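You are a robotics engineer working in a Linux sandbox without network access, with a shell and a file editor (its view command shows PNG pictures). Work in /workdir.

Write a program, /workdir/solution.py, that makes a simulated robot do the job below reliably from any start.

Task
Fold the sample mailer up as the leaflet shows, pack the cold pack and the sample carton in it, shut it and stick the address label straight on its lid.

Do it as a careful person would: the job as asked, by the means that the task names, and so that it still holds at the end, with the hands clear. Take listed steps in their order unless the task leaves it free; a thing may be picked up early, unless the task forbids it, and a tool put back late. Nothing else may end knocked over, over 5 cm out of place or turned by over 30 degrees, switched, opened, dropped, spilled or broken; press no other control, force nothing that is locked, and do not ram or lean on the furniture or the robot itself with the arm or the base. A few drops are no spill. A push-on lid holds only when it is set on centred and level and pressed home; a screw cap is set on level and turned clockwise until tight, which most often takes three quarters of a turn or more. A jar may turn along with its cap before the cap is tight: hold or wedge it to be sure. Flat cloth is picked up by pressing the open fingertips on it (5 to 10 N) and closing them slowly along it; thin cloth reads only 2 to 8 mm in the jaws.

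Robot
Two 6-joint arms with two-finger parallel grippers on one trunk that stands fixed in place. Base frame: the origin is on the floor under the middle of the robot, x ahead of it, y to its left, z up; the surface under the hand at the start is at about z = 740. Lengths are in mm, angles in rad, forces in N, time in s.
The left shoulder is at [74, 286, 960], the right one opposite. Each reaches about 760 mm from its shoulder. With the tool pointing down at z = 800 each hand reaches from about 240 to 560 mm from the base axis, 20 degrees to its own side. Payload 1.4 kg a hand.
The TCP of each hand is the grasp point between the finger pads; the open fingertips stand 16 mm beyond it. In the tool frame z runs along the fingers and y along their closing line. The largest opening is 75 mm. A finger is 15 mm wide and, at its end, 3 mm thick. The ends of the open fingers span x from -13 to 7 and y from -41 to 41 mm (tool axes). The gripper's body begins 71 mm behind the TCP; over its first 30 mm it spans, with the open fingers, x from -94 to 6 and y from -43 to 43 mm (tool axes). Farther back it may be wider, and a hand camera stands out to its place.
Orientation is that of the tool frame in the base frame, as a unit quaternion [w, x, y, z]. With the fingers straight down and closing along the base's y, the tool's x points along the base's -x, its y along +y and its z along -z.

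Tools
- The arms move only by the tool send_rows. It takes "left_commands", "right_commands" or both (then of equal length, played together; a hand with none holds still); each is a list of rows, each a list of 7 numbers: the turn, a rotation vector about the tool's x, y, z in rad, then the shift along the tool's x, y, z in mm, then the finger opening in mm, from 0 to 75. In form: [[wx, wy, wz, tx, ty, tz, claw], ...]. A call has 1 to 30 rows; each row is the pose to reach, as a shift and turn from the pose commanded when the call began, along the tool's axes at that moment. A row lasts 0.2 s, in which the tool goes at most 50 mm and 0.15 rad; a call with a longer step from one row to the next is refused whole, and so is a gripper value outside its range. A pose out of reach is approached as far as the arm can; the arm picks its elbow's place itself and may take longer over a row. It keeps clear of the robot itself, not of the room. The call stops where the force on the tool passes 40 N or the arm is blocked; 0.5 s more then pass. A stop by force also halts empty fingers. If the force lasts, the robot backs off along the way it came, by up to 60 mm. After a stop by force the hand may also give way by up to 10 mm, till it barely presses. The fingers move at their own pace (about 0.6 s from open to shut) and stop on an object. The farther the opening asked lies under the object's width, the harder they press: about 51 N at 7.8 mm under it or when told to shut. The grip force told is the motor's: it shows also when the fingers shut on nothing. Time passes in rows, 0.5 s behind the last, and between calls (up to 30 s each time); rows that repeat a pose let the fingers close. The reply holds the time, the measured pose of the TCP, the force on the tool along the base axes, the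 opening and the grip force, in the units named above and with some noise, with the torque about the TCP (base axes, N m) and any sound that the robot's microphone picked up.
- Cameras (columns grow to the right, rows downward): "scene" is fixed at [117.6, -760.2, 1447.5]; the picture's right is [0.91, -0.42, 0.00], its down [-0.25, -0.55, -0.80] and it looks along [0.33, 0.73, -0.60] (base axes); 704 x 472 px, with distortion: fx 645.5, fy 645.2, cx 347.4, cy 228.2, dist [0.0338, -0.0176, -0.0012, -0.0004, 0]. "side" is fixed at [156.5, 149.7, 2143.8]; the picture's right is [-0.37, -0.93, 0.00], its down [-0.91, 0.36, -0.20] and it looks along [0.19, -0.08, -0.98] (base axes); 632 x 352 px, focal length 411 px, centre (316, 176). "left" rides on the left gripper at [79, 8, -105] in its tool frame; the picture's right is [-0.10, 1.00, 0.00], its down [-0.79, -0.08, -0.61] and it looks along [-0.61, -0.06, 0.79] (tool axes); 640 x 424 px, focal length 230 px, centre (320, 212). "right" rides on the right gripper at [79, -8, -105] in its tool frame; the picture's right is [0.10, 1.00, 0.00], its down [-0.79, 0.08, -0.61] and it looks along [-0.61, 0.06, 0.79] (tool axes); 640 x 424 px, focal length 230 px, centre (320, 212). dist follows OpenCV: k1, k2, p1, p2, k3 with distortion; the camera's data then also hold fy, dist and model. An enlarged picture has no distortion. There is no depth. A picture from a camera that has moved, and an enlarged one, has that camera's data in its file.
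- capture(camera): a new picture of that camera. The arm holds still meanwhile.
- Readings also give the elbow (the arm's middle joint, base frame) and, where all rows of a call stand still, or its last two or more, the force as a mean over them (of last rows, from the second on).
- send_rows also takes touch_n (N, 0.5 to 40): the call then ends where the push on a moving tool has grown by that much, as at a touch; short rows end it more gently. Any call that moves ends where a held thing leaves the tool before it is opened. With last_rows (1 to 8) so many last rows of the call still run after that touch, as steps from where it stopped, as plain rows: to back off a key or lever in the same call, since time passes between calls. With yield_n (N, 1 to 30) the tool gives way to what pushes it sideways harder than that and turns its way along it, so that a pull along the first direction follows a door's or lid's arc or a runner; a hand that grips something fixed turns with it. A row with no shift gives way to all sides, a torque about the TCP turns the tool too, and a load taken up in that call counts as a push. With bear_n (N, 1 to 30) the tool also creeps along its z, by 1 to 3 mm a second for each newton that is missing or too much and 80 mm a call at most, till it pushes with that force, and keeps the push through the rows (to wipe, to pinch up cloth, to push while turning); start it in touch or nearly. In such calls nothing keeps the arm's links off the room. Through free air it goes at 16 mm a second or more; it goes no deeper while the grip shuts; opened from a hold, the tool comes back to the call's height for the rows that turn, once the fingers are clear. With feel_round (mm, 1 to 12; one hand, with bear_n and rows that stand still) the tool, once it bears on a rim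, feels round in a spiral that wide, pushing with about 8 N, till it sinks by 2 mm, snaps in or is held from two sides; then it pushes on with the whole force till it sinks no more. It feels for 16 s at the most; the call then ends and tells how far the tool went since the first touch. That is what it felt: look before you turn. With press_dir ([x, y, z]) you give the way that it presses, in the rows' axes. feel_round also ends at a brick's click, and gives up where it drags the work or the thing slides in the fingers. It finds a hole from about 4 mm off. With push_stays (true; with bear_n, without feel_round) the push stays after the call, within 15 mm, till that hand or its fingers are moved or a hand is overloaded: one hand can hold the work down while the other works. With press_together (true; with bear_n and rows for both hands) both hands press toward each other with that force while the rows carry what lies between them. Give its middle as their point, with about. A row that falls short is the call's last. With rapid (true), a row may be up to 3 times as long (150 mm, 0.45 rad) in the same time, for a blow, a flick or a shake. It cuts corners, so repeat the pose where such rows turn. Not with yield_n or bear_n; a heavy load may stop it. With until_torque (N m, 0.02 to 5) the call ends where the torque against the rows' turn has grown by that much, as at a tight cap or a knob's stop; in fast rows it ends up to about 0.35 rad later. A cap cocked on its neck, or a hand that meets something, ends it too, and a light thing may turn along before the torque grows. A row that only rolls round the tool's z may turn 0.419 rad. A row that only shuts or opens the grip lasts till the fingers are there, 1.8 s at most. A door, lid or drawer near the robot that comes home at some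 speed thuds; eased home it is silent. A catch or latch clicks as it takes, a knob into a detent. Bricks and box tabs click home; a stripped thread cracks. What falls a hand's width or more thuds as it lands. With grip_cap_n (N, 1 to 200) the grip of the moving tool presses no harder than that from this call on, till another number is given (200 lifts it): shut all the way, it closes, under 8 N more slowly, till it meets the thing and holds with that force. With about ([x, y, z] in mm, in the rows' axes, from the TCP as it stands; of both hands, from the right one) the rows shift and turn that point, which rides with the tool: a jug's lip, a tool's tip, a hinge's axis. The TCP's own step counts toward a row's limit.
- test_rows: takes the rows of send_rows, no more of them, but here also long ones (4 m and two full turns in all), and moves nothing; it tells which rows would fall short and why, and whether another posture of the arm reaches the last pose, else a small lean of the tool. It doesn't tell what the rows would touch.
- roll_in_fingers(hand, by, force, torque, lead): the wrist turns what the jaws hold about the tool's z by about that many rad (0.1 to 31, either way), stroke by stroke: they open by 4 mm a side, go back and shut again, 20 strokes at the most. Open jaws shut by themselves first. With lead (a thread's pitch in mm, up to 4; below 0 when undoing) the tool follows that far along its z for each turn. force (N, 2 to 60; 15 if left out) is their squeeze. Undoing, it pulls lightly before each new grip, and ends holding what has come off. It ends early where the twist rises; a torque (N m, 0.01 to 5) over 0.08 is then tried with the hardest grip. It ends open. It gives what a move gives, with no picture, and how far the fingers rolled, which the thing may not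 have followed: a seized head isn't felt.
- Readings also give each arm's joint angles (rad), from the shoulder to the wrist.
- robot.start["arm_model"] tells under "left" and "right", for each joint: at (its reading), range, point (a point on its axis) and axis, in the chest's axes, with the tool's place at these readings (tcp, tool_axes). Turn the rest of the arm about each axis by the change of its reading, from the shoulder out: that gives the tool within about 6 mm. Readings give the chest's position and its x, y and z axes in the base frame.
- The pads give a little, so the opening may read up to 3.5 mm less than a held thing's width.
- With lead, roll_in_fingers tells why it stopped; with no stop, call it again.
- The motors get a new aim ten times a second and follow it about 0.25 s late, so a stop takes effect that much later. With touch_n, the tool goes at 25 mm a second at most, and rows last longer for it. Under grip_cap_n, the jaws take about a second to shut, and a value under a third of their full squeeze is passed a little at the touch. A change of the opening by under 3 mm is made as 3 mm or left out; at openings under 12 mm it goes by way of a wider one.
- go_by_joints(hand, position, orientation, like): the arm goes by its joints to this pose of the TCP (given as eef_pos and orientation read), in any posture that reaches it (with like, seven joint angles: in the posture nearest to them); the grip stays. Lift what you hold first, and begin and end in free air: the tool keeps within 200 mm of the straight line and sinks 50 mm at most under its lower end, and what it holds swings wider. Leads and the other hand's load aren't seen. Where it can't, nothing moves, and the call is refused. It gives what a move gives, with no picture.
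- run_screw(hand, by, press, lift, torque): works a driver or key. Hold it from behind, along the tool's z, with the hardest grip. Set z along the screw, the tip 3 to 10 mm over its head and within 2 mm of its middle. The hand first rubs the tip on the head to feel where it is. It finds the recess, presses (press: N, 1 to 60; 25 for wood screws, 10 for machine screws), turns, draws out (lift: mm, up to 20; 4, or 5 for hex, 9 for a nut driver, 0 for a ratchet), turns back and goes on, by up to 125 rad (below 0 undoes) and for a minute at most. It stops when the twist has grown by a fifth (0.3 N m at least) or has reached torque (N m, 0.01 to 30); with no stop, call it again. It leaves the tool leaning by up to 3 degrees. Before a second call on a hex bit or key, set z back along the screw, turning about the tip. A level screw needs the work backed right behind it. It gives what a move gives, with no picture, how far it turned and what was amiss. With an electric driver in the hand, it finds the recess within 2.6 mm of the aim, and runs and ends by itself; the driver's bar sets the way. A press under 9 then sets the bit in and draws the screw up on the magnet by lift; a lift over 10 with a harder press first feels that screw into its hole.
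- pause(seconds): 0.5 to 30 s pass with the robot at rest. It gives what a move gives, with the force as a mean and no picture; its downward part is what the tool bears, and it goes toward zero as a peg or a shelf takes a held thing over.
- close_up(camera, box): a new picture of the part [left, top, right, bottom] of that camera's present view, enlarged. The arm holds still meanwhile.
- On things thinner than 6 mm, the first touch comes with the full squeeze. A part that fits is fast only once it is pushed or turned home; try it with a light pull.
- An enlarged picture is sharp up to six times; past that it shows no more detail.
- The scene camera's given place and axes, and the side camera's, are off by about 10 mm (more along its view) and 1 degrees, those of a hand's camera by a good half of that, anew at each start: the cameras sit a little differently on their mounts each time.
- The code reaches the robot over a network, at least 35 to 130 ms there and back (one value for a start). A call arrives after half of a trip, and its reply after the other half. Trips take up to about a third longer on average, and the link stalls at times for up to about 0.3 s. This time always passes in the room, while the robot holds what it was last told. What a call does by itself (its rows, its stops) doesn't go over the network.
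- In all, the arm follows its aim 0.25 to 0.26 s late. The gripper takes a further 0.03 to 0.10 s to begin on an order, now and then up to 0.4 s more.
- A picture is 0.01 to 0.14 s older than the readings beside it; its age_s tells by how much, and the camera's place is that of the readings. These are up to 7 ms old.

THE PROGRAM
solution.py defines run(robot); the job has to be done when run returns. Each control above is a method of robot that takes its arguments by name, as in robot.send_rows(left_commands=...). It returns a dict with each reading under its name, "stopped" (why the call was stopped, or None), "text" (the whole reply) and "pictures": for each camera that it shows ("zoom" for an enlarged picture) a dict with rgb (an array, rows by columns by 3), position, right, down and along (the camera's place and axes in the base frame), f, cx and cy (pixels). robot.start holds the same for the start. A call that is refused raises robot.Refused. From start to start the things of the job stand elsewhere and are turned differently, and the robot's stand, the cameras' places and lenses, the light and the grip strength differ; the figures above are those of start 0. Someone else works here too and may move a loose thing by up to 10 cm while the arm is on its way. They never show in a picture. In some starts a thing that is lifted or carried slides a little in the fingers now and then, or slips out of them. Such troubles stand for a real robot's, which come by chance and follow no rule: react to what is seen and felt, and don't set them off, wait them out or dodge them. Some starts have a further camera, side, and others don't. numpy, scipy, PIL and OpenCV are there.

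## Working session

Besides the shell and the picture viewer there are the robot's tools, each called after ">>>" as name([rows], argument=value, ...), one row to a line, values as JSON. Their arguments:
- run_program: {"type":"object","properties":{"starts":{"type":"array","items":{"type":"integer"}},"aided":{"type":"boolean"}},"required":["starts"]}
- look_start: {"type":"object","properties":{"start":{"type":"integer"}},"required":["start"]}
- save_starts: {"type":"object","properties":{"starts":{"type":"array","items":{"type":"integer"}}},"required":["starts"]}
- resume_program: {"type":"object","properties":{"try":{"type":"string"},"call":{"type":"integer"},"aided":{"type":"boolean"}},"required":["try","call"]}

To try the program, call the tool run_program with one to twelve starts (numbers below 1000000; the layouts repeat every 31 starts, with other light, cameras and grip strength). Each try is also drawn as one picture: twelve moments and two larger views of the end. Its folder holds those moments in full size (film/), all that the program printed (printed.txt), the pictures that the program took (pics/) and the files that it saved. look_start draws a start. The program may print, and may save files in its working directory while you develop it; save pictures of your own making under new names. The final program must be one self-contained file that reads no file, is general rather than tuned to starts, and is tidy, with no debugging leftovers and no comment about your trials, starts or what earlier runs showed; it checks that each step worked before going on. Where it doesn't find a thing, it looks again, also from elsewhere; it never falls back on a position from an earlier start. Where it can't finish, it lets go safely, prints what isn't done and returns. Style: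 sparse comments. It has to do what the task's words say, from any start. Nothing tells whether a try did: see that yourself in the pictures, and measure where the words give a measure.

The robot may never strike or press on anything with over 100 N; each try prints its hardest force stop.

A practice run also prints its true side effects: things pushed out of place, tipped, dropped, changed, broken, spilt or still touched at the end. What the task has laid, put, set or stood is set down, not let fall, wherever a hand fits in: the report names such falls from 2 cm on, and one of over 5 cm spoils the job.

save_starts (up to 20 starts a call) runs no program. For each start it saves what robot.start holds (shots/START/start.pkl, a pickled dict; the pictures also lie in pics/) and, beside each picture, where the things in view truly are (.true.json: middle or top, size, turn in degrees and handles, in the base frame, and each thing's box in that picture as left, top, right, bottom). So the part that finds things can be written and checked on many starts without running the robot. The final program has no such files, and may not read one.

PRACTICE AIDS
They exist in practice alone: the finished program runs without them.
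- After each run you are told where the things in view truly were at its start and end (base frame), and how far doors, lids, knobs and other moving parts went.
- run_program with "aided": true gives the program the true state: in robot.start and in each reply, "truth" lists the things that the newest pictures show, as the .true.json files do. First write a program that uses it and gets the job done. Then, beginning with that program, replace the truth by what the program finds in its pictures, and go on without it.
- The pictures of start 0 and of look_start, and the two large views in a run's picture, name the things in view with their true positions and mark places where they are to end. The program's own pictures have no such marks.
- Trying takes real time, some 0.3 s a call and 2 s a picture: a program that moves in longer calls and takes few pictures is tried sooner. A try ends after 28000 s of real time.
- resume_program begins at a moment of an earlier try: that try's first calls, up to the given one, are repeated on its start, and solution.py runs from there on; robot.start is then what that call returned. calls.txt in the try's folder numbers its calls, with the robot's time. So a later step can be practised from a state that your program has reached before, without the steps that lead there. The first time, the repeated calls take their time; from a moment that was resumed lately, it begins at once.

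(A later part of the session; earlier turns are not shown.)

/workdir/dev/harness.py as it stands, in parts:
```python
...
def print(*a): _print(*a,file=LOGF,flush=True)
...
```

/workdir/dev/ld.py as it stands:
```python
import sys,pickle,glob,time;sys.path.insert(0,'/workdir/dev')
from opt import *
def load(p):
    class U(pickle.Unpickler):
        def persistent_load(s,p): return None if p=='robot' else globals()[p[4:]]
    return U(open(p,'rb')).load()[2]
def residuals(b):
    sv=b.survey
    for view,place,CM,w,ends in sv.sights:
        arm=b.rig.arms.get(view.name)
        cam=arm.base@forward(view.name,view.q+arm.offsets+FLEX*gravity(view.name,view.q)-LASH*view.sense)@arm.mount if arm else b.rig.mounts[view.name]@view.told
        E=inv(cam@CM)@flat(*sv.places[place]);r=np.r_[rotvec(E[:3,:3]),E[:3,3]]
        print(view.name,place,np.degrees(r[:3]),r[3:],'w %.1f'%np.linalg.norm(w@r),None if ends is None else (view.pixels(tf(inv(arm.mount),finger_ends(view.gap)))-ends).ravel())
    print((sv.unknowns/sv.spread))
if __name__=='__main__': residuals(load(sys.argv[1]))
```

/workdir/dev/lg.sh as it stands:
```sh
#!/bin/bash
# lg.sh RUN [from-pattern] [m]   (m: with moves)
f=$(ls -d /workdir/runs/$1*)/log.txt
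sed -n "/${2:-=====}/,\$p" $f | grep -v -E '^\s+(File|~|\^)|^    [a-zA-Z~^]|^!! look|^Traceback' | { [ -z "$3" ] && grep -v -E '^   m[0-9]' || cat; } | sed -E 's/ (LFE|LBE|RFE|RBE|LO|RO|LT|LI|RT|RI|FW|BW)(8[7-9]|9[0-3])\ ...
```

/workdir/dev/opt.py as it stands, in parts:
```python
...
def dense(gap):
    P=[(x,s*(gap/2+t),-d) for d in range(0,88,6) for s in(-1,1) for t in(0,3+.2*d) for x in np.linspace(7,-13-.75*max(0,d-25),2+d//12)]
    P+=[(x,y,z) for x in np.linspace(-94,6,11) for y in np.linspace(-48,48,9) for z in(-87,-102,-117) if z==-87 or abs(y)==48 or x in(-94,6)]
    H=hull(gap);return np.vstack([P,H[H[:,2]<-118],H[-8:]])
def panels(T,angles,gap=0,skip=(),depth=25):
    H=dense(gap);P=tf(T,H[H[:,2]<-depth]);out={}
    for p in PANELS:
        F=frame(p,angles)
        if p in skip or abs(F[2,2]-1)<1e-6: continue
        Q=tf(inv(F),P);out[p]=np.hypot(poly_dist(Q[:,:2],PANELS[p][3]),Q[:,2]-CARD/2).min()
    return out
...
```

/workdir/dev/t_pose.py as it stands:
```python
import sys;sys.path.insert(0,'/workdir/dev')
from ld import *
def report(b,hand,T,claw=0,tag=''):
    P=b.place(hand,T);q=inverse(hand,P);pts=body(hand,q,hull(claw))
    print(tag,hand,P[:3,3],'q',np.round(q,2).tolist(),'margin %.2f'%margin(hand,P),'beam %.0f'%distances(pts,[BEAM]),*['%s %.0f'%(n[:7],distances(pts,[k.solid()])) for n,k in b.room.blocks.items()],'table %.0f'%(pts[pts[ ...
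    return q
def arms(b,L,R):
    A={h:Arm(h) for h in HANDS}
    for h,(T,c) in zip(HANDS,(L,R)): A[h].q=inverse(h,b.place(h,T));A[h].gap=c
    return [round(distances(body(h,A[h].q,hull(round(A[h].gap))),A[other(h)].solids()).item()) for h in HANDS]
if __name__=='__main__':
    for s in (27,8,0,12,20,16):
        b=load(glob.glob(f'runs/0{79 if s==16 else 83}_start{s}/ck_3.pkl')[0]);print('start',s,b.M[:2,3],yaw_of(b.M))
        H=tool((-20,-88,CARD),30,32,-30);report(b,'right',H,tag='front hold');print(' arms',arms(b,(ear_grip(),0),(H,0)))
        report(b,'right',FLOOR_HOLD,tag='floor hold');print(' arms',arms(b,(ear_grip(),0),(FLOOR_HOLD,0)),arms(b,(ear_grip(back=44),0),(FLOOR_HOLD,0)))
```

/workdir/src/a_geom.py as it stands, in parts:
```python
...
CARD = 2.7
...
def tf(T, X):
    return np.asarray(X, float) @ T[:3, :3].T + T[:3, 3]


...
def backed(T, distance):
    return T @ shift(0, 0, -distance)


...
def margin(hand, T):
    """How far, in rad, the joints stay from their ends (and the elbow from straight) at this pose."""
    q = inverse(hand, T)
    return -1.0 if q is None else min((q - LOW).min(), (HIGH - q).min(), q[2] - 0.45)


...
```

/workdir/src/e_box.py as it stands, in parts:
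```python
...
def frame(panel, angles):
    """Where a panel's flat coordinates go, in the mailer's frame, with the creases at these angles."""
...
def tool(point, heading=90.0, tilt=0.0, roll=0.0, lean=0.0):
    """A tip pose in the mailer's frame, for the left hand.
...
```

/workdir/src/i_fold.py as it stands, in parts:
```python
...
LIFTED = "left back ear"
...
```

```bash
cd /workdir; cat src/c_vis.py src/d_cal.py
```

```text
# ---------------------------------------------------------------- pictures

def grey_gains(rgb):
    """Factors for a camera's colours that make the table and the robot look grey."""
    pixels = cv2.resize(rgb.astype(np.float32), (80, 50), interpolation=cv2.INTER_AREA).reshape(-1, 3) + 1
    warmth = np.log(pixels[:, 0] / pixels[:, 2])
    grey = np.percentile(warmth, 25)
    for _ in range(5):
        near = abs(warmth - grey) < 0.12
        grey = np.median(warmth[near])
    return np.median(pixels[near, 1:2] / pixels[near], 0)


class View:
    """A picture with its camera, which stands where the calibration puts it."""

    def __init__(self, picture, name, rig):
        self.name, self.size = name, picture["rgb"].shape[1::-1]
        self.rgb = np.clip(picture["rgb"] * rig.gains[name] + 0.5, 0, 255).astype(np.uint8)
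        self.focal = vec(picture["f"], picture.get("fy", picture["f"]))
        self.centre = vec(picture["cx"], picture["cy"]) - 0.5
        self.dist = picture.get("dist")
        U, _, V = np.linalg.svd(np.stack([picture[k] for k in ("right", "down", "along")], 1))
        self.told = pose(U @ V, picture["position"])
        self.robot = [BEAM] + rig.arms["left"].solids() + rig.arms["right"].solids()
        if name in HANDS:
            arm = rig.arms[name]
            self.q = inverse(name, self.told @ inv(camera_mount(name)))
            self.q = arm.q if self.q is None else self.q
            self.sense, self.gap = arm.sense.copy(), arm.gap
            self.pose = arm.true(self.q) @ arm.mount
        else:
            self.pose = rig.mounts[name] @ self.told

    def pixels(self, X):
        """Pixels of points given in the camera's frame."""
        p = X[..., :2] / np.maximum(X[..., 2:], 1e-3)
        if self.dist is not None:
            k1, k2, p1, p2, k3 = self.dist
            x, y = p[..., 0], p[..., 1]
            r = np.minimum(x * x + y * y, 1.5)
            g = 1 + r * (k1 + r * (k2 + r * k3))
            p = np.stack([x * g + 2 * p1 * x * y + p2 * (r + 2 * x * x), y * g + p1 * (r + 2 * y * y) + 2 * p2 * x * y], -1)
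        return p * self.focal + self.centre

    def project(self, X):
        return self.pixels(tf(inv(self.pose), X))

    def inside(self, uv, border=0):
        w, h = self.size
        return (uv[..., 0] > border) & (uv[..., 0] < w - 1 - border) & (uv[..., 1] > border) & (uv[..., 1] < h - 1 - border)

    def open(self):
        """1 where the robot does not stand in the picture."""
        mask = np.ones(self.rgb.shape[:2], np.float32)
        lattice = np.stack(np.meshgrid(*[np.linspace(-1, 1, 6)] * 3), -1).reshape(-1, 3)
        for F, half in self.robot:
            X = tf(inv(F @ self.pose), lattice * half)
            if (X[:, 2] > 8).any() and (abs(tf(F, self.pose[:3, 3])) > half + 8).any():
                corners = np.clip(self.pixels(X[X[:, 2] > 8]), -3e4, 3e4).astype(np.int32)
                cv2.fillConvexPoly(mask, cv2.convexHull(corners), 0)
        return mask

    def mask(self, colour, level=0.52):
        r, g, b = np.moveaxis(cv2.GaussianBlur(self.rgb.astype(np.float32), (0, 0), 0.8), -1, 0)
        card = (r - b > 0.19 * r) & (r > 30) & (g > b) & (r > g)
        if colour == "white":
            least = np.minimum(r, b)
            return ((least > level * max(170, np.percentile(least, 99.7))) & ~card).astype(np.float32)
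        return (card if colour == "card" else (b - r > 0.45 * b) & (b > 50)).astype(np.float32)


def sample(image, uv):
    points = np.clip(uv, -1e4, 1e4).reshape(-1, 2).astype(np.float32)
    grid = np.resize(points, (len(points) // 256 + 1, 256, 2))
    values = cv2.remap(image, grid, None, cv2.INTER_LINEAR)
    return values.reshape(-1, *image.shape[2:])[:len(points)].reshape(uv.shape[:-1] + image.shape[2:])


def rectangle(x0, x1, y0, y1):
    return np.array([(x0, y0), (x0, y1), (x1, y1), (x1, y0)], float)


# The mailer's frame: origin under the middle of its floor, x to the right, y toward the lid.
HALF = [(0, -110.4), (4.2, -111.2), (7.8, -113.5), (10.2, -117.1), (11, -121.3), (86.3, -121.3), (86.3, -119.4),
        (115.1, -117.4), (140.4, -103.5), (140.4, -65.8), (138, -62), (141, -60.3), (152.8, -60.3), (152.8, -56),
        (220.1, -52.8), (220.1, -43), (222, -41), (222, -20), (220.1, -18.5), (220.1, 18.5), (222, 20), (222, 41),
        (220.1, 43), (220.1, 52.8), (152.8, 56), (152.8, 60.3), (141, 60.3), (138, 62), (140.4, 65.8),
        (140.4, 103.5), (115.1, 117.4), (86.3, 119.4), (86.3, 121.8), (82, 123.5), (86, 125.3), (94, 128.7),
        (104, 135.7), (114.2, 146.2), (123.8, 159.3), (131.8, 172.4), (131.8, 210.2), (78.4, 229.6), (78.3, 235.6),
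        (73, 236.3), (73.1, 269), (71.5, 278.3), (66.8, 285.5), (59.3, 290.8), (51, 292.6)]
OUTLINE = np.array(HALF + [(-x, y) for x, y in HALF[:0:-1]])
SLOTS = [rectangle(x, x + 4.8, y, y + 24.7) for x in (79.7, -84.5) for y in (18.5, -43.2)]


def edge_points(polygons, step=4.0, shortest=6.0):
    """Points along the polygons' sides, each with its side's direction."""
    points, directions = [], []
    for polygon in polygons:
        for a, b in zip(polygon, np.roll(polygon, -1, 0)):
            length = np.linalg.norm(b - a)
            if length >= shortest:
                n = max(1, int((length - 3) / step))
                for s in (np.arange(n) + 0.5) / n:
                    points.append(a + (b - a) * (1.5 + s * (length - 3)) / length)
                    directions.append((b - a) / length)
    return np.array(points), np.array(directions)


def table_grid(x0, x1, y0, y1, cell, z):
    x, y = np.meshgrid(np.arange(x0, x1, cell), np.arange(y0, y1, cell))
    return np.stack([x, y, np.full(x.shape, z)], -1)


def match(seen, grid, outline, yaws, near=None):
    """The score and the pose in which the outline covers most of what is seen on the grid, and its rim least."""
    cell = grid[0, 1, 0] - grid[0, 0, 0]
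    half = int(np.linalg.norm(outline, axis=1).max() / cell) + 5
    seen = np.pad(seen.astype(np.float32), half)
    options = []
    for yaw in yaws:
        shape = np.zeros((2 * half + 1,) * 2, np.float32)
        cv2.fillPoly(shape, [np.round(outline @ rz(yaw)[:2, :2].T / cell + half).astype(np.int32)], 1)
        rim = cv2.dilate(shape, np.ones((9, 9), np.uint8)) - shape
        scores = cv2.matchTemplate(seen, shape / shape.sum() - rim / max(shape.sum(), rim.sum()), cv2.TM_CCORR)
        if near is not None:
            scores -= np.linalg.norm(grid[..., :2] - near[:2, 3], axis=-1) > 130
        _, score, _, (i, j) = cv2.minMaxLoc(scores)
        options.append((score, flat(*grid[j, i, :2], yaw)))
    return best(options)


def search_blank(views, near=None):
    """The share of the flat blank that shows by the card's colour, and its rough pose."""
    grid = table_grid(0, 900, -500, 600, 5, TABLE + CARD)
    seen = np.max([sample(v.mask("card"), v.project(grid)) for v in views], 0)
    return match(seen, grid, OUTLINE, range(0, 360, 3) if near is None else yaw_of(near) + np.arange(-30, 31, 3), near)


def fit_blank(view, M, reaches=(30, 20, 12, 8, 5, 3, 3)):
    """Fits the flat blank's edges: its pose in the camera's frame, the fit's weight matrix, the edges matched."""
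    P, D = edge_points([OUTLINE] + SLOTS)
    P, N, D = np.c_[P, np.full(len(P), CARD)], np.c_[D[:, 1], -D[:, 0], 0 * D[:, 0]], np.c_[D, 0 * D[:, 0]]
    rgb = view.rgb.astype(np.float32)
    red, tint = cv2.GaussianBlur(rgb[..., 0], (0, 0), 0.7), cv2.GaussianBlur(rgb[..., 0] - rgb[..., 2], (0, 0), 1)
    CM, rows = inv(view.pose) @ M, np.arange(len(P))
    for reach in reaches:
        u = view.pixels(tf(CM, P))
        n = (view.pixels(tf(CM, P + D)) - u) @ [[0, -1], [1, 0]]
        n *= (np.sign(np.sum(n * (view.pixels(tf(CM, P + N)) - u), 1)) / (np.linalg.norm(n, axis=1) + 1e-9))[:, None]
        s = np.arange(-reach - 3, reach + 3.01, 0.5)
        a, c = (sample(image, u[:, None] + n[:, None] * s[:, None]) for image in (red, tint))
        drop = (a[:, 4:-8] - a[:, 8:-4]) * (c[:, :-12] > 0.15 * a[:, :-12])
        s = s[6:-6]
        k = np.argmax(drop * (1 - 0.3 * abs(s) / reach), 1)
        ok = view.inside(u, 4) & (drop[rows, k] > np.maximum(10, 0.2 * a[rows, k])) & (k > 0) & (k < len(s) - 1)
        if ok.sum() < 30:
            return CM, None, 0
        k = np.clip(k, 1, len(s) - 2)
        before, peak, after = drop[rows, k - 1], drop[rows, k], drop[rows, k + 1]
        found = u + n * (s[k] + 0.25 * np.clip((before - after) / np.minimum(before - 2 * peak + after, -1e-3), -2, 2))[:, None]
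        for _ in range(5):
            def misses(v):
                return np.sum((view.pixels(tf(CM @ twist(v), P[ok])) - found[ok]) * n[ok], 1)
            r = misses(np.zeros(6))
            J = np.stack([(misses(e * 1e-4) - r) / 1e-4 for e in np.eye(6)], 1)
            w = 1 / (1 + (6 * r / reach) ** 2) ** 2
            A = J.T @ (J * w[:, None])
            CM = CM @ twist(-np.linalg.solve(A + np.diag([100] * 3 + [1e-3] * 3) * reach, J.T @ (w * r)))
    return CM, A, int(np.sum(abs(r) < 0.8))


def find_blank(view, near):
    """The flat blank in a hand's picture: its pose in the camera's frame and that fit's weights, else None."""
    fits = [fit_blank(view, search_blank([view], near)[1]), fit_blank(view, near, (12, 8, 5, 3, 3))]
    CM, A, matched = max(fits, key=lambda fit: fit[2])
    return (CM, A) if matched >= 110 else None


def levelled(T):
    middle = tf(T, (0, 40, 0))
    return flat(*middle[:2], yaw_of(T)) @ shift(0, -40, 0)


def finger_ends(gap):
    return np.array([(5.5, s * (gap / 2 + 1.6), -0.8) for s in (-1, 1)])


def find_finger_ends(view, mount):
    """The pixels of the two open fingers' ends where they stand out against card, else None."""
    found, card = [], view.mask("card")
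    for u, v in np.round(view.pixels(tf(inv(mount), finger_ends(view.gap)))).astype(int):
        window = np.s_[v - 24:v + 24, u - 22:u + 22]
        red = cv2.resize(view.rgb[window][..., 0], None, fx=6, fy=6, interpolation=cv2.INTER_CUBIC)
        bright = np.median(red[np.kron(card[window], np.ones((6, 6))) > 0]) if card[window].mean() > 0.55 else 0
        _, labels, stats, _ = cv2.connectedComponentsWithStats((red < (bright + np.percentile(red, 3)) / 2).astype(np.uint8))
        reaching = [k for k in range(1, len(stats)) if stats[k, 1] + stats[k, 3] == len(red) and stats[k, 3] > 40]
        if len(reaching) != 1 or stats[reaching[0], 1] < 18:
            return None
        top = stats[reaching[0], 1]
        if not 6 < np.sum(labels[top + 9] == reaching[0]) < 32:
            return None
        column = np.nonzero(labels[top + 6] == reaching[0])[0].mean()
        found.append(((column + 0.5) / 6 - 0.5 + u - 22, top / 6 - 0.5 + v - 24))
    return np.array(found)



# Each loose thing: its colour, its length and width, and the height of its middle over the table.
THINGS = {"cold pack": ("blue", 100, 54, 9), "sample carton": ("white", 96, 52, 9.5), "address label": ("white", 90, 44, 76)}


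def corners_of(name):
    _, length, width, height = THINGS[name]
    return np.array([(*p, z) for p in rectangle(-length / 2, length / 2, -width / 2, width / 2) for z in (-1, 1)]) * (1, 1, height % 76)


def bounds(points):
    """The smallest rectangle round points: its pose, with x along it, and its sides."""
    middle, sides, angle = cv2.minAreaRect(np.float32(points))
    return flat(*middle, wrap(angle + 90 * (sides[1] > sides[0]), 180), 0), np.sort(sides)[::-1]


def sighting(view, name, near=None):
    """The pose of the patch with the thing's colour and size: in the plane of near, else on its side of the table."""
    colour, _, _, height = THINGS[name]
    plane = shift(0, 0, TABLE + height) if near is None else near
    region = (-90, 90, -70, 70) if near is not None else (150, 820, -620, -20) if height > 50 else (150, 820, -60, 760)
    grid, eye = table_grid(*region, 1, 0), tf(inv(plane), view.pose[:3, 3])
    pixels, disc = view.project(tf(plane, grid)), cv2.getStructuringElement(cv2.MORPH_ELLIPSE, (13, 13))
    for level in (0.52, 0.7):
        mask = (sample(view.mask(colour, level), pixels) > 0.5).astype(np.uint8)
        mask = cv2.morphologyEx(cv2.morphologyEx(mask, cv2.MORPH_CLOSE, disc), cv2.MORPH_OPEN, disc)
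        for contour in cv2.findContours(mask, cv2.RETR_EXTERNAL, cv2.CHAIN_APPROX_SIMPLE)[0]:
            seen, sides = bounds(contour[:, 0] + grid[0, 0, :2])
            T = seen
            for _ in range(3):
                X = tf(T, corners_of(name))
                drawn = tf(inv(seen), eye + (X - eye) * eye[2] / (eye[2] - X[:, 2:]))[:, :2]
                top, whole = [np.array([P.min(0), P.max(0)]) for P in (drawn[1::2], drawn)]
                least, most = np.ptp(top, axis=0), np.ptp(whole, axis=0)
                lit = np.clip((sides - least) / (most - least + 0.1), 0, 1)
                T = T @ shift(*-(top + lit * (whole - top)).mean(0), 0)
            slack = 4 + 1.5 * np.linalg.norm(T[:3, 3] - eye) / view.focal[0]
            if max(*(least * (0.95, 1) - sides), *(sides - most)) < slack and cv2.contourArea(cv2.convexHull(contour)) > 0.8 * sides.prod():
                return plane @ T
    return None


def find_straight_edge(views, images, region, length, turn):
    """How clearly, and where, the images rise along the base's x over a straight stretch of the table's plane."""
    grid = table_grid(*region, 4, TABLE)
    total, count = 0, 0
    for view, image in zip(views, images):
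        near, far = view.project(grid - (7, 0, 0)), view.project(grid + (7, 0, 0))
        shown = view.open() * (1 - cv2.dilate(view.mask("card"), np.ones((3, 3))))
        weight = (sample(shown, near) * sample(shown, far) > 0.99) * (tf(inv(view.pose), grid)[..., 2] > 50)
        total, count = total + weight * np.clip(sample(image, far) - sample(image, near), -1, 1), count + weight
    return match(total / (count + 0.5), grid, rectangle(-4, 4, -length / 2, length / 2), np.arange(-turn, turn + 1, 1.5))


def find_leaflet(views):
    return find_straight_edge(views, [v.mask("white") for v in views], (570, 900, -500, 600), 400, 21)


def find_table_edge(views):
    darkness = [-4 * np.log(cv2.GaussianBlur(v.rgb.mean(-1, dtype=np.float32), (0, 0), 1) + 5) for v in views]
    return find_straight_edge(views, darkness, (130, 350, -450, 550), 900, 6)


# ---------------------------------------------------------------- calibration

def aimed(point, yaw=0.0, pitch=0.0, lean=0.0):
    """A tip pose: fingers down, leant outward by pitch and leftward by lean, then turned by yaw."""
    return pose(rz(yaw) @ ry(-pitch) @ rx(lean) @ DOWN, point)


def park(hand):
    return aimed((230, 470 * SIDE[hand], 940), 35 * SIDE[hand])


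ARM_SPREAD = [0.012] * 3 + [0.025] * 3 + [0.008] * 3 + [4] * 3 + [0.005] * 3 + [4] * 3
CAMERA_SPREAD = [0.015] * 3 + [15] * 3


class Survey:
    """Calibrates the arms and all cameras on the flat blank, wherever it has lain."""

    def __init__(self, rig):
        self.rig, self.places, self.sights = rig, [], []
        self.spread = np.concatenate([ARM_SPREAD] * 2 + [CAMERA_SPREAD] * len(rig.mounts))
        self.unknowns = np.zeros(len(self.spread))

    def moved(self, M):
        self.places.append(vec(M[0, 3], M[1, 3], yaw_of(M)))

    def blank(self):
        return flat(*self.places[-1])

    def add(self, view):
        found = view and find_blank(view, self.blank())
        if found:
            spread = 0.3 * np.linalg.inv(found[1]) + np.diag([0.0012 ** 2] * 3 + [0.4 ** 2] * 3)
            ends = find_finger_ends(view, self.rig.arms[view.name].mount) if view.name in HANDS else None
            view.rgb = None
            self.sights.append((view, len(self.places) - 1, found[0], np.linalg.cholesky(np.linalg.inv(spread)).T, ends))

    def add_fixed(self):
        for name in self.rig.mounts:
            self.add(self.rig.zoom(name, tf(self.blank(), np.c_[1.25 * OUTLINE - (0, 15), 0 * OUTLINE[:, 0]])))

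    def apply(self, x):
        self.unknowns, self.places = x[:len(self.spread)], list(x[len(self.spread):].reshape(-1, 3))
        for (hand, arm), u in zip(self.rig.arms.items(), x[:36].reshape(2, 18)):
            arm.offsets, arm.mount = u[:6], camera_mount(hand) @ twist(u[6:12])
            arm.base = shift(*shoulder(hand)) @ twist(u[12:]) @ shift(*-shoulder(hand))
        for name, u in zip(self.rig.mounts, self.unknowns[36:].reshape(-1, 6)):
            told = self.rig.lenses[name].told
            self.rig.mounts[name] = told @ twist(u) @ inv(told)

    def solve(self):
        """Fits all that is unknown. Where the pictures do not agree, those of the last place are dropped."""
        bent = [FLEX * gravity(v.name, v.q) - LASH * v.sense if v.name in HANDS else None for v, *_ in self.sights]

        def misses(x):
            self.apply(x)
            out = [self.unknowns / self.spread]
            for (view, place, CM, weight, ends), give in zip(self.sights, bent):
                arm = self.rig.arms.get(view.name)
                if arm:
                    camera = arm.base @ forward(view.name, view.q + arm.offsets + give) @ arm.mount
                else:
                    camera = self.rig.mounts[view.name] @ view.told
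                E = inv(camera @ CM) @ flat(*self.places[place])
                out.append(weight @ np.r_[cv2.Rodrigues(E[:3, :3])[0].ravel(), E[:3, 3]])
                if ends is not None:
                    out.append((view.pixels(tf(inv(arm.mount), finger_ends(view.gap))) - ends).ravel() / 0.6)
            return np.concatenate(out)

        x = start = np.concatenate([self.unknowns] + self.places)
        nudges = 1e-3 * np.r_[self.spread, np.ones(3 * len(self.places))]
        for tolerance in (100, 30, 10, 5, 3, 3, 3):
            r = misses(x)
            J = np.stack([(misses(x + nudge) - r) for nudge in np.diag(nudges)], 1)
            w = np.where(np.arange(len(r)) < len(self.spread), 1, 1 / np.sqrt(1 + (r / tolerance) ** 2))
            x = x - nudges * np.linalg.lstsq(J * w[:, None], r * w, rcond=None)[0]
        misfit = np.mean(np.minimum(abs(misses(x)), 10))
        agreed = misfit < 2 and all(sum(view.name == hand for view, *_ in self.sights) >= 4 for hand in HANDS)
        self.apply(x if agreed else start)
        if not agreed:
            self.sights = [sight for sight in self.sights if sight[1] < len(self.places) - 1]
            self.places.pop()
        for arm in self.rig.arms.values():
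            arm.goal = arm.true(arm.aim)
        return agreed

    def tour(self, hand, count, solids):
        """Takes pictures of the blank from postures that differ as much as they can."""
        rig, rng = self.rig, np.random.default_rng(len(self.sights))
        centre = tf(self.blank(), (0, 50, 0))
        poses = []
        for _ in range(1500):
            point = centre + vec(rng.uniform(-170, 70), rng.uniform(-150, 150), rng.uniform(70, 150))
            T = aimed(point, rng.uniform(-90, 90) - 35 * SIDE[hand], rng.uniform(-15, 50), rng.uniform(-35, 35))
            C = T @ camera_mount(hand)
            gaze = unit(C[:3, 2] - 0.25 * C[:3, 1])
            hit = C[:3, 3] + gaze * (TABLE - C[2, 3]) / gaze[2]
            if gaze[2] < -0.65 and np.linalg.norm(hit - centre) < 90 and margin(hand, T) > 0.2:
                if distances(tf(T, hull(60)), solids) > 40:
                    poses.append(T)
        seen = [view.q for view, *_ in self.sights if view.name == hand] or [rig.arms[hand].q]
        for _ in range(min(count, len(poses))):
            T = max(poses, key=lambda T: min(np.linalg.norm(inverse(hand, T) - q) for q in seen))
            way = plan_way(hand, rig.arms[hand].goal, T, solids, 60)
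            rig.follow(hand, [to(P, 0, claw=60) for P in way] + [to(hold=1)], free=True)
            seen.append(rig.arms[hand].q)
            self.add(rig.look(hand))
```

```bash
cd /workdir; dev/lg.sh 085_start3 "===== 2" m | grep -E "push_blank|true|stop" | head -40; echo; dev/lg.sh 085_start12 "===== 2" m | grep -E "push_blank|true|stop" | head -30
```

```text
 sight 53 find sample carton (623 317 -13.3) true (625 316 167.5) z749 tilt 0
> push_blank 55
 m56 push_blank l [328 507 200] lag [1 -4 -2] F [0 0 0] g60 dq [1 -13 14 9 7 -6] 
 m57 push_blank r [126 134 70] lag [1 -2 1] F [0 0 0] g0 dq [-3 19 -22 -13 11 10] 
 m58 push_blank r [126 134 -1] lag [1 -2 -3] F [0 0 0] g0 dq [-11 29 17 -22 -16 -14] 
 m60 push_blank r [103 126 -1] lag [6 8 -9] F [-1 1 -4] g0 dq [20 63 -5 -51 -38 11] 
 m61 push_blank r [111 129 59] lag [8 2 -4] F [0 0 0] g0 dq [5 -28 -23 35 -16 -10] 
 (512 50 22.7) true [509.0, 41.0, 742.0]
> push_blank 63
 m64 push_blank r [461 -371 200] lag [0 0 0] F [0 0 0] g60 dq [-3 -23 19 12 -13 -13] 
 m65 push_blank l [126 134 70] lag [2 3 1] F [0 0 0] g0 dq [-5 18 -15 -24 -8 10] 
 m66 push_blank l [126 134 -1] lag [0 2 -2] F [0 0 0] g0 dq [-7 29 7 -15 14 -11] 
 m67 push_blank l [103 126 -1] lag [-16 -25 -3] F [-1 -1 -4] g0 dq [43 52 -5 -6 -103 26] 
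 m68 push_blank l [111 129 59] lag [-5 6 -7] F [0 0 0] g0 dq [-6 -24 -11 35 -15 -9] 
 (444 -69 2.7) true [437.0, -78.0, 742.0]
> push_blank 70
 m71 push_blank l [-100 252 70] lag [2 -1 1] F [0 0 0] g0 dq [-7 -20 5 -14 9 11] 
 m72 push_blank l [-100 252 -1] lag [1 0 -1] F [0 0 0] g0 dq [-6 24 6 -18 -14 9] 
!! stop in push_blank<place_blank stopped in row 30 (left hand): the arm was blocked (hand on something outside); the commanded pose is now the 
 m74 push_blank l [-236 184 -1] lag [0 0 0] F [2 0 -4] g0 dq [0 0 0 0 0 0] 
 (468 -101 -9.1) true [459.0, -112.0, 742.0]
> push_blank 77
 m78 push_blank l [-325 526 200] lag [2 0 -2] F [0 0 0] g60 dq [-3 -25 24 5 7 -16] 
 m79 push_blank r [-164 -83 70] lag [2 6 11] F [0 0 0] g0 dq [11 -6 3 -30 9 23] 
 m80 push_blank r [-164 -83 -1] lag [-3 7 -5] F [0 0 0] g0 dq [13 39 37 -85 -18 22] 
 m82 push_blank r [-147 -66 -1] lag [28 -24 -3] F [1 -1 -4] g0 dq [42 -8 56 73 -55 15] 
 m83 push_blank r [-153 -72 59] lag [8 -6 5] F [0 0 0] g0 dq [11 -49 -4 33 -11 -8] 
 (352 -34 -44.7) true [347.0, -37.0, 742.0]
> push_blank 85
 m86 push_blank r [-220 -396 200] lag [2 1 1] F [0 0 0] g60 dq [-4 -30 22 20 -22 -21] 
 m87 push_blank l [-126 134 70] lag [-1 1 1] F [0 0 0] g0 dq [-1 21 -23 -13 -7 7] 
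 m88 push_blank l [-126 134 -1] lag [3 1 -1] F [0 0 0] g0 dq [-1 28 8 -22 18 -11] 
!! stop in push_blank<place_blank stopped in row 23 (left hand): the arm was blocked (hand on something outside); the commanded pose is now the 
 m90 push_blank l [-191 -11 0] lag [0 0 0] F [1 1 -4] g0 dq [0 0 0 0 0 0] 
 (356 -26 -47.0) true [350.0, -35.0, 742.0]
> push_blank 93
 m94 push_blank l [-126 134 70] lag [0 -1 1] F [0 0 0] g0 dq [-5 -33 20 -22 9 10] 
 m95 push_blank l [-126 134 -1] lag [3 1 -1] F [0 0 0] g0 dq [-4 26 17 -31 -14 7] 
!! stop in push_blank<place_blank stopped in row 21 (left hand): the arm was blocked (hand on something outside); the commanded pose is now the 
 m97 push_blank l [-224 -4 1] lag [0 0 0] F [1 1 -4] g0 dq [0 0 0 0 0 0] 

 sight 53 find cold pack (578 379 -46.6) true (582 378 -47.0) z749 tilt 0
> push_blank 55
 m56 push_blank l [-225 -331 200] lag [0 4 0] F [0 0 0] g60 dq [5 -16 13 13 10 -4] 
 m57 push_blank r [-126 134 70] lag [-1 4 0] F [0 0 0] g0 dq [2 22 -17 -17 -6 13] 
 m58 push_blank r [-126 134 -1] lag [0 0 -1] F [0 0 0] g0 dq [-5 26 11 -17 16 -7] 
 m59 push_blank r [-103 126 -1] lag [31 11 -1] F [1 1 -4] g0 dq [-7 66 -19 -159 -8 -7] 
 m60 push_blank r [-111 129 59] lag [-6 -2 -4] F [0 0 0] g0 dq [-7 -26 -19 38 -12 -13] 
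 (411 109 -119.4) true [411.0, 109.0, 741.0]
> push_blank 62
 m63 push_blank r [-126 134 70] lag [2 -3 0] F [0 0 0] g0 dq [1 23 12 -19 11 13] 
 m64 push_blank r [-126 134 -1] lag [1 -2 -2] F [0 0 0] g0 dq [8 25 18 -26 -13 -11] 
 m65 push_blank r [-103 126 -1] lag [31 10 -1] F [1 1 -4] g0 dq [2 66 -22 -160 -22 -1] 
 m66 push_blank r [-111 129 59] lag [-6 -3 -5] F [0 0 0] g0 dq [-3 -24 -17 36 -12 -15] 
 (410 107 -119.5) true [411.0, 109.0, 741.0]
> push_blank 68
 m69 push_blank r [-126 134 70] lag [2 -2 0] F [0 0 0] g0 dq [1 20 15 -23 9 13] 
 m70 push_blank r [-126 134 -1] lag [0 -3 -2] F [0 0 0] g0 dq [9 26 16 -21 -9 -9] 
 m71 push_blank r [-103 126 -1] lag [31 9 -1] F [1 1 -4] g0 dq [4 64 -20 -161 -26 0] 
 m72 push_blank r [-111 129 59] lag [-6 -3 -5] F [0 0 0] g0 dq [-1 -28 -11 33 -10 -11] 
 (411 108 -119.4) true [411.0, 109.0, 741.0]
> push_blank 74
 m75 push_blank r [-126 134 70] lag [1 -1 4] F [0 0 0] g0 dq [-1 19 4 -8 8 13] 
 m76 push_blank r [-126 134 -1] lag [-1 -1 -2] F [0 0 0] g0 dq [-1 26 13 -16 -15 -12] 
 m77 push_blank r [-103 126 -1] lag [31 10 -1] F [1 1 -4] g0 dq [2 63 -19 -160 -24 0] 
 m78 push_blank r [-111 129 59] lag [-6 -3 -4] F [0 0 0] g0 dq [-3 -29 -13 37 -10 -8] 
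 (412 109 -119.5) true [411.0, 109.0, 741.0]
> push_blank 80
 m81 push_blank r [-126 134 70] lag [2 -3 1] F [0 0 0] g0 dq [4 20 11 -18 14 18] 
 m82 push_blank r [-126 134 -1] lag [-1 -2 -1] F [0 0 0] g0 dq [6 24 16 -21 -9 13] 
 m83 push_blank r [-103 126 -1] lag [31 10 0] F [1 1 -4] g0 dq [5 66 -25 -152 -26 10] 
```

```bash
cd /workdir; dev/lg.sh 085_start8 "===== 3" | head -50; echo; dev/lg.sh 085_start0 "===== 3" | head -60
```

```text
===== 3 raising the front and back walls
 look 109 raise_walls share 0.74 moved (-0.3 -0.7 -0.1) err (-0.3 -0.5 0.0) |
> take_ear 109
 look 122 take_ear share 0.77 moved (0.0 0.2 -0.0) err (-0.3 -0.5 -0.1) | LBE12
> crease_front 126
 look 140 crease_front share 0.83 moved (1.3 0.9 -0.4) err (-0.3 0.6 0.1) | FW36 LBE31
> lever_back 140
 look 151 lever_back share 0.76 moved (-0.8 -2.3 0.7) err (-0.0 -0.6 -0.1) | FW36 BW15 LBE17
> raise_back 151
 look 168 release_back share 0.82 moved (-2.3 -1.3 0.4) err (-1.2 -1.0 -0.3) | LBE16
> push_away 168
 look 178 push_away share 0.55 moved (-1.3 -34.5 -2.3) err (-0.4 -25.8 -0.0) | FW36 LBE16
!! failed push_away gaps 59.5 59.7 FW36 LFE3 LBE19 LO4 LT4 LI4 LW4 RO6
> push_away 178
 look 188 push_away share 0.84 moved (-4.9 -19.1 -6.0) err (-1.1 -1.1 0.0) | LBE16
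!! failed push_away gaps 59.7 59.7 FW37 BW50 LFE3 LBE16 LT2 LI3 LW2
> push_away 188
 look 198 push_away share 0.84 moved (-1.0 -14.6 -0.8) err (-1.3 -0.8 -0.1) | LBE16
!! failed push_away gaps 60.1 59.7 FW37 BW50 LFE2 LBE17 LT2 LI3
<run_path>.Trouble: the mailer does not slide away from the robot

ENDED in 3 raising the front and back walls: Trouble('the mailer does not slide away from the robot')

===== 3 raising the front and back walls
 look 117 raise_walls share 0.77 moved (-0.5 0.1 0.0) err (-0.7 -0.1 0.1) |
> take_ear 117
 look 130 take_ear share 0.77 moved (-0.3 0.2 -0.0) err (-1.0 0.1 0.0) | LBE18
> crease_front 134
 look 148 crease_front share 0.91 moved (2.7 1.9 -0.1) err (-1.4 0.7 0.2) | FW37 LBE32
> lever_back 148
 look 159 lever_back share 0.74 moved (-0.7 1.0 0.3) err (-0.2 0.8 0.1) | FW37 BW15 LBE20
> raise_back 159
 look 176 release_back share 0.87 moved (0.1 3.2 -2.0) err (-0.7 0.6 0.2) | LBE10
> push_away 176
> crease_back 176
 look 197 release_back share 0.88 moved (-0.0 -0.3 -0.1) err (-0.8 0.6 -0.1) | LBE-10 RBE-14
> take_front 197
 look 207 raise_walls share 0.84 moved (12.1 0.0 -0.4) err (-1.6 -0.1 0.2) | BW80 LBE-10
CK 4 call 207 pics 70
===== 4 folding the ears in
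 look 214 move_on share 0.85 moved (5.8 -3.3 -0.7) err (-1.2 -0.9 0.2) | BW76 LBE-10
> fold_ear_right_back 214
 look 226 fold_ear share 0.83 moved (-0.2 -0.9 -0.5) err (-1.2 -0.8 0.1) | BW67 LBE-10
> fold_ear_right_front 226
 look 238 fold_ear share 0.82 moved (-0.8 -0.1 -0.2) err (-1.6 0.1 0.2) | BW67 LBE-10
> right_back 238
 look 246 right_back share 0.81 moved (-4.4 2.3 1.7) err (-0.5 0.5 0.2) | BW67 LBE-10
!! miss right_back something is in the right hand's way
> right_back 246
 look 254 right_back share 0.82 moved (-2.9 0.8 0.9) err (-0.4 0.4 0.2) | BW67 LBE-10
!! miss right_back something is in the right hand's way
> right_back 254
 look 262 right_back share 0.84 moved (-2.6 0.3 0.7) err (-0.9 -0.3 0.2) | BW66 LBE-10
!! miss right_back something is in the right hand's way
<run_path>.Trouble: the back wall leans out too far

ENDED in 4 folding the ears in: Trouble('the back wall leans out too far')
```

```bash
cd /workdir; cat > tmp/e.py <<'EOF'
import sys;sys.path.insert(0,'/workdir/dev')
from t_pose import *
b=load('runs/085_start8/ck_3.pkl');print(b.M[:2,3],[fmt for fmt in [s[:2,3] for s in b.sites]])
for back in (44,50,56):
  for ear in (16,24,32):
    T=frame(LIFTED,{LIFTED:ear,'back':back})@tool((-99,92,CARD/2),-5,90,90)
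    for gap in (0,34):
        P=tf(T,dense(gap));print(back,ear,gap,'low %.0f'%P[:,2].min(),P[P[:,2].argmin()],'margin %.2f'%margin('left',b.M@T),{k:round(v) for k,v in panels(T,{'back':back,'front':36,LIFTED:ear},gap,(LIFTED,)).items() if v<30})
EOF
python tmp/e.py
```

```text
[356.3 -57.5] [array([354.3, -58. ]), array([360., -60.]), array([400., -60.]), array([390.,  60.]), array([390.,  60.]), array([360.,  80.]), array([345.,  80.])]
44 16 0 low -23 [-216.3    9.8  -22.8] margin 0.38 {}
44 16 34 low -23 [-216.3    9.8  -22.8] margin 0.38 {}
44 24 0 low -10 [-212.7   -2.8   -9.7] margin 0.54 {}
44 24 34 low -10 [-212.7   -2.8   -9.7] margin 0.54 {}
44 32 0 low 3 [-206.6  -14.9    2.8] margin 0.71 {}
44 32 34 low 3 [-206.6  -14.9    2.8] margin 0.71 {}
50 16 0 low -28 [-216.3   12.6  -27.8] margin 0.40 {}
50 16 34 low -28 [-216.3   12.6  -27.8] margin 0.40 {}
50 24 0 low -16 [-212.7   -1.3  -16.1] margin 0.57 {}
50 24 34 low -16 [-212.7   -1.3  -16.1] margin 0.57 {}
50 32 0 low -5 [-206.6  -14.6   -4.9] margin 0.74 {}
50 32 34 low -5 [-206.6  -14.6   -4.9] margin 0.74 {}
56 16 0 low -32 [-216.3   15.9  -32.5] margin 0.42 {}
56 16 34 low -32 [-216.3   15.9  -32.5] margin 0.42 {}
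56 24 0 low -22 [-212.7    0.9  -22.3] margin 0.59 {}
56 24 34 low -22 [-212.7    0.9  -22.3] margin 0.59 {}
56 32 0 low -13 [-206.6  -13.6  -12.6] margin 0.60 {}
56 32 34 low -13 [-206.6  -13.6  -12.6] margin 0.60 {}
```

```bash
cd /workdir; cat > tmp/e.py <<'EOF'
import sys;sys.path.insert(0,'/workdir/dev')
from t_pose import *
b=load('runs/085_start8/ck_3.pkl')
for back in (44,56):
  for ear in (16,24):
   for head in (-25,-35,-45,-55):
    T=frame(LIFTED,{LIFTED:ear,'back':back})@tool((-108,90,CARD/2),head,90,90);o=''
    for gap,bk in ((30,0),(30,50)):
        P=tf(backed(T,bk),dense(gap));o+=' | low %.0f'%P[:,2].min()+' margin %.2f %.2f'%(margin('left',b.M@backed(T,bk)),margin('left',b.sites[2]@backed(T,bk)))+str({k:round(v) for k,v in panels(backed(T,bk),{'back':back,'front':36,LIFTED:16},gap,(LIFTED,),0).items() if v<30})
    print(back,ear,head,o)
EOF
python tmp/e.py
```

```text
44 16 -25  | low 11 margin 0.46 0.46{'back': 26, 'left wing': 17} | low 35 margin 0.46 0.46{}
44 16 -35  | low 12 margin 0.56 0.33{'back': 24, 'left wing': 1} | low 40 margin 0.34 0.09{}
44 16 -45  | low 13 margin 0.20 -1.00{'back': 22, 'lid': 25, 'left wing': 1} | low 44 margin -1.00 -1.00{'left wing': 25}
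44 16 -55  | low 13 margin -1.00 -1.00{'back': 21, 'lid': 3, 'tuck': 19, 'left wing': 1} | low 47 margin -1.00 -1.00{'left wing': 9}
44 24 -25  | low 14 margin 0.58 0.59{'back': 26, 'left wing': 20} | low 42 margin 0.56 0.57{}
44 24 -35  | low 15 margin 0.66 0.57{'back': 24, 'left wing': 6} | low 47 margin 0.56 0.42{}
44 24 -45  | low 16 margin 0.39 -1.00{'back': 22, 'lid': 25, 'left wing': 1} | low 51 margin 0.16 -1.00{'left wing': 26}
44 24 -55  | low 17 margin -1.00 -1.00{'back': 21, 'lid': 4, 'tuck': 19, 'left wing': 1} | low 54 margin -1.00 -1.00{'left wing': 12}
56 16 -25  | low 8 margin 0.51 0.52{'back': 26, 'left wing': 17} | low 33 margin 0.49 0.49{}
56 16 -35  | low 17 margin 0.62 0.62{'back': 24, 'left wing': 1} | low 47 margin 0.61 0.61{}
56 16 -45  | low 18 margin 0.64 0.48{'back': 22, 'lid': 25, 'left wing': 1} | low 52 margin 0.44 0.27{'left wing': 25}
56 16 -55  | low 18 margin 0.34 -1.00{'back': 21, 'lid': 3, 'tuck': 19, 'left wing': 1} | low 57 margin 0.12 -1.00{'left wing': 9}
56 24 -25  | low 18 margin 0.64 0.64{'back': 26, 'left wing': 20} | low 46 margin 0.60 0.61{}
56 24 -35  | low 19 margin 0.72 0.72{'back': 24, 'left wing': 6} | low 52 margin 0.70 0.70{}
56 24 -45  | low 20 margin 0.79 0.65{'back': 22, 'lid': 25, 'left wing': 1} | low 57 margin 0.61 0.48{'left wing': 26}
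56 24 -55  | low 21 margin 0.47 0.18{'back': 21, 'lid': 4, 'tuck': 19, 'left wing': 1} | low 62 margin 0.28 -1.00{'left wing': 12}
```

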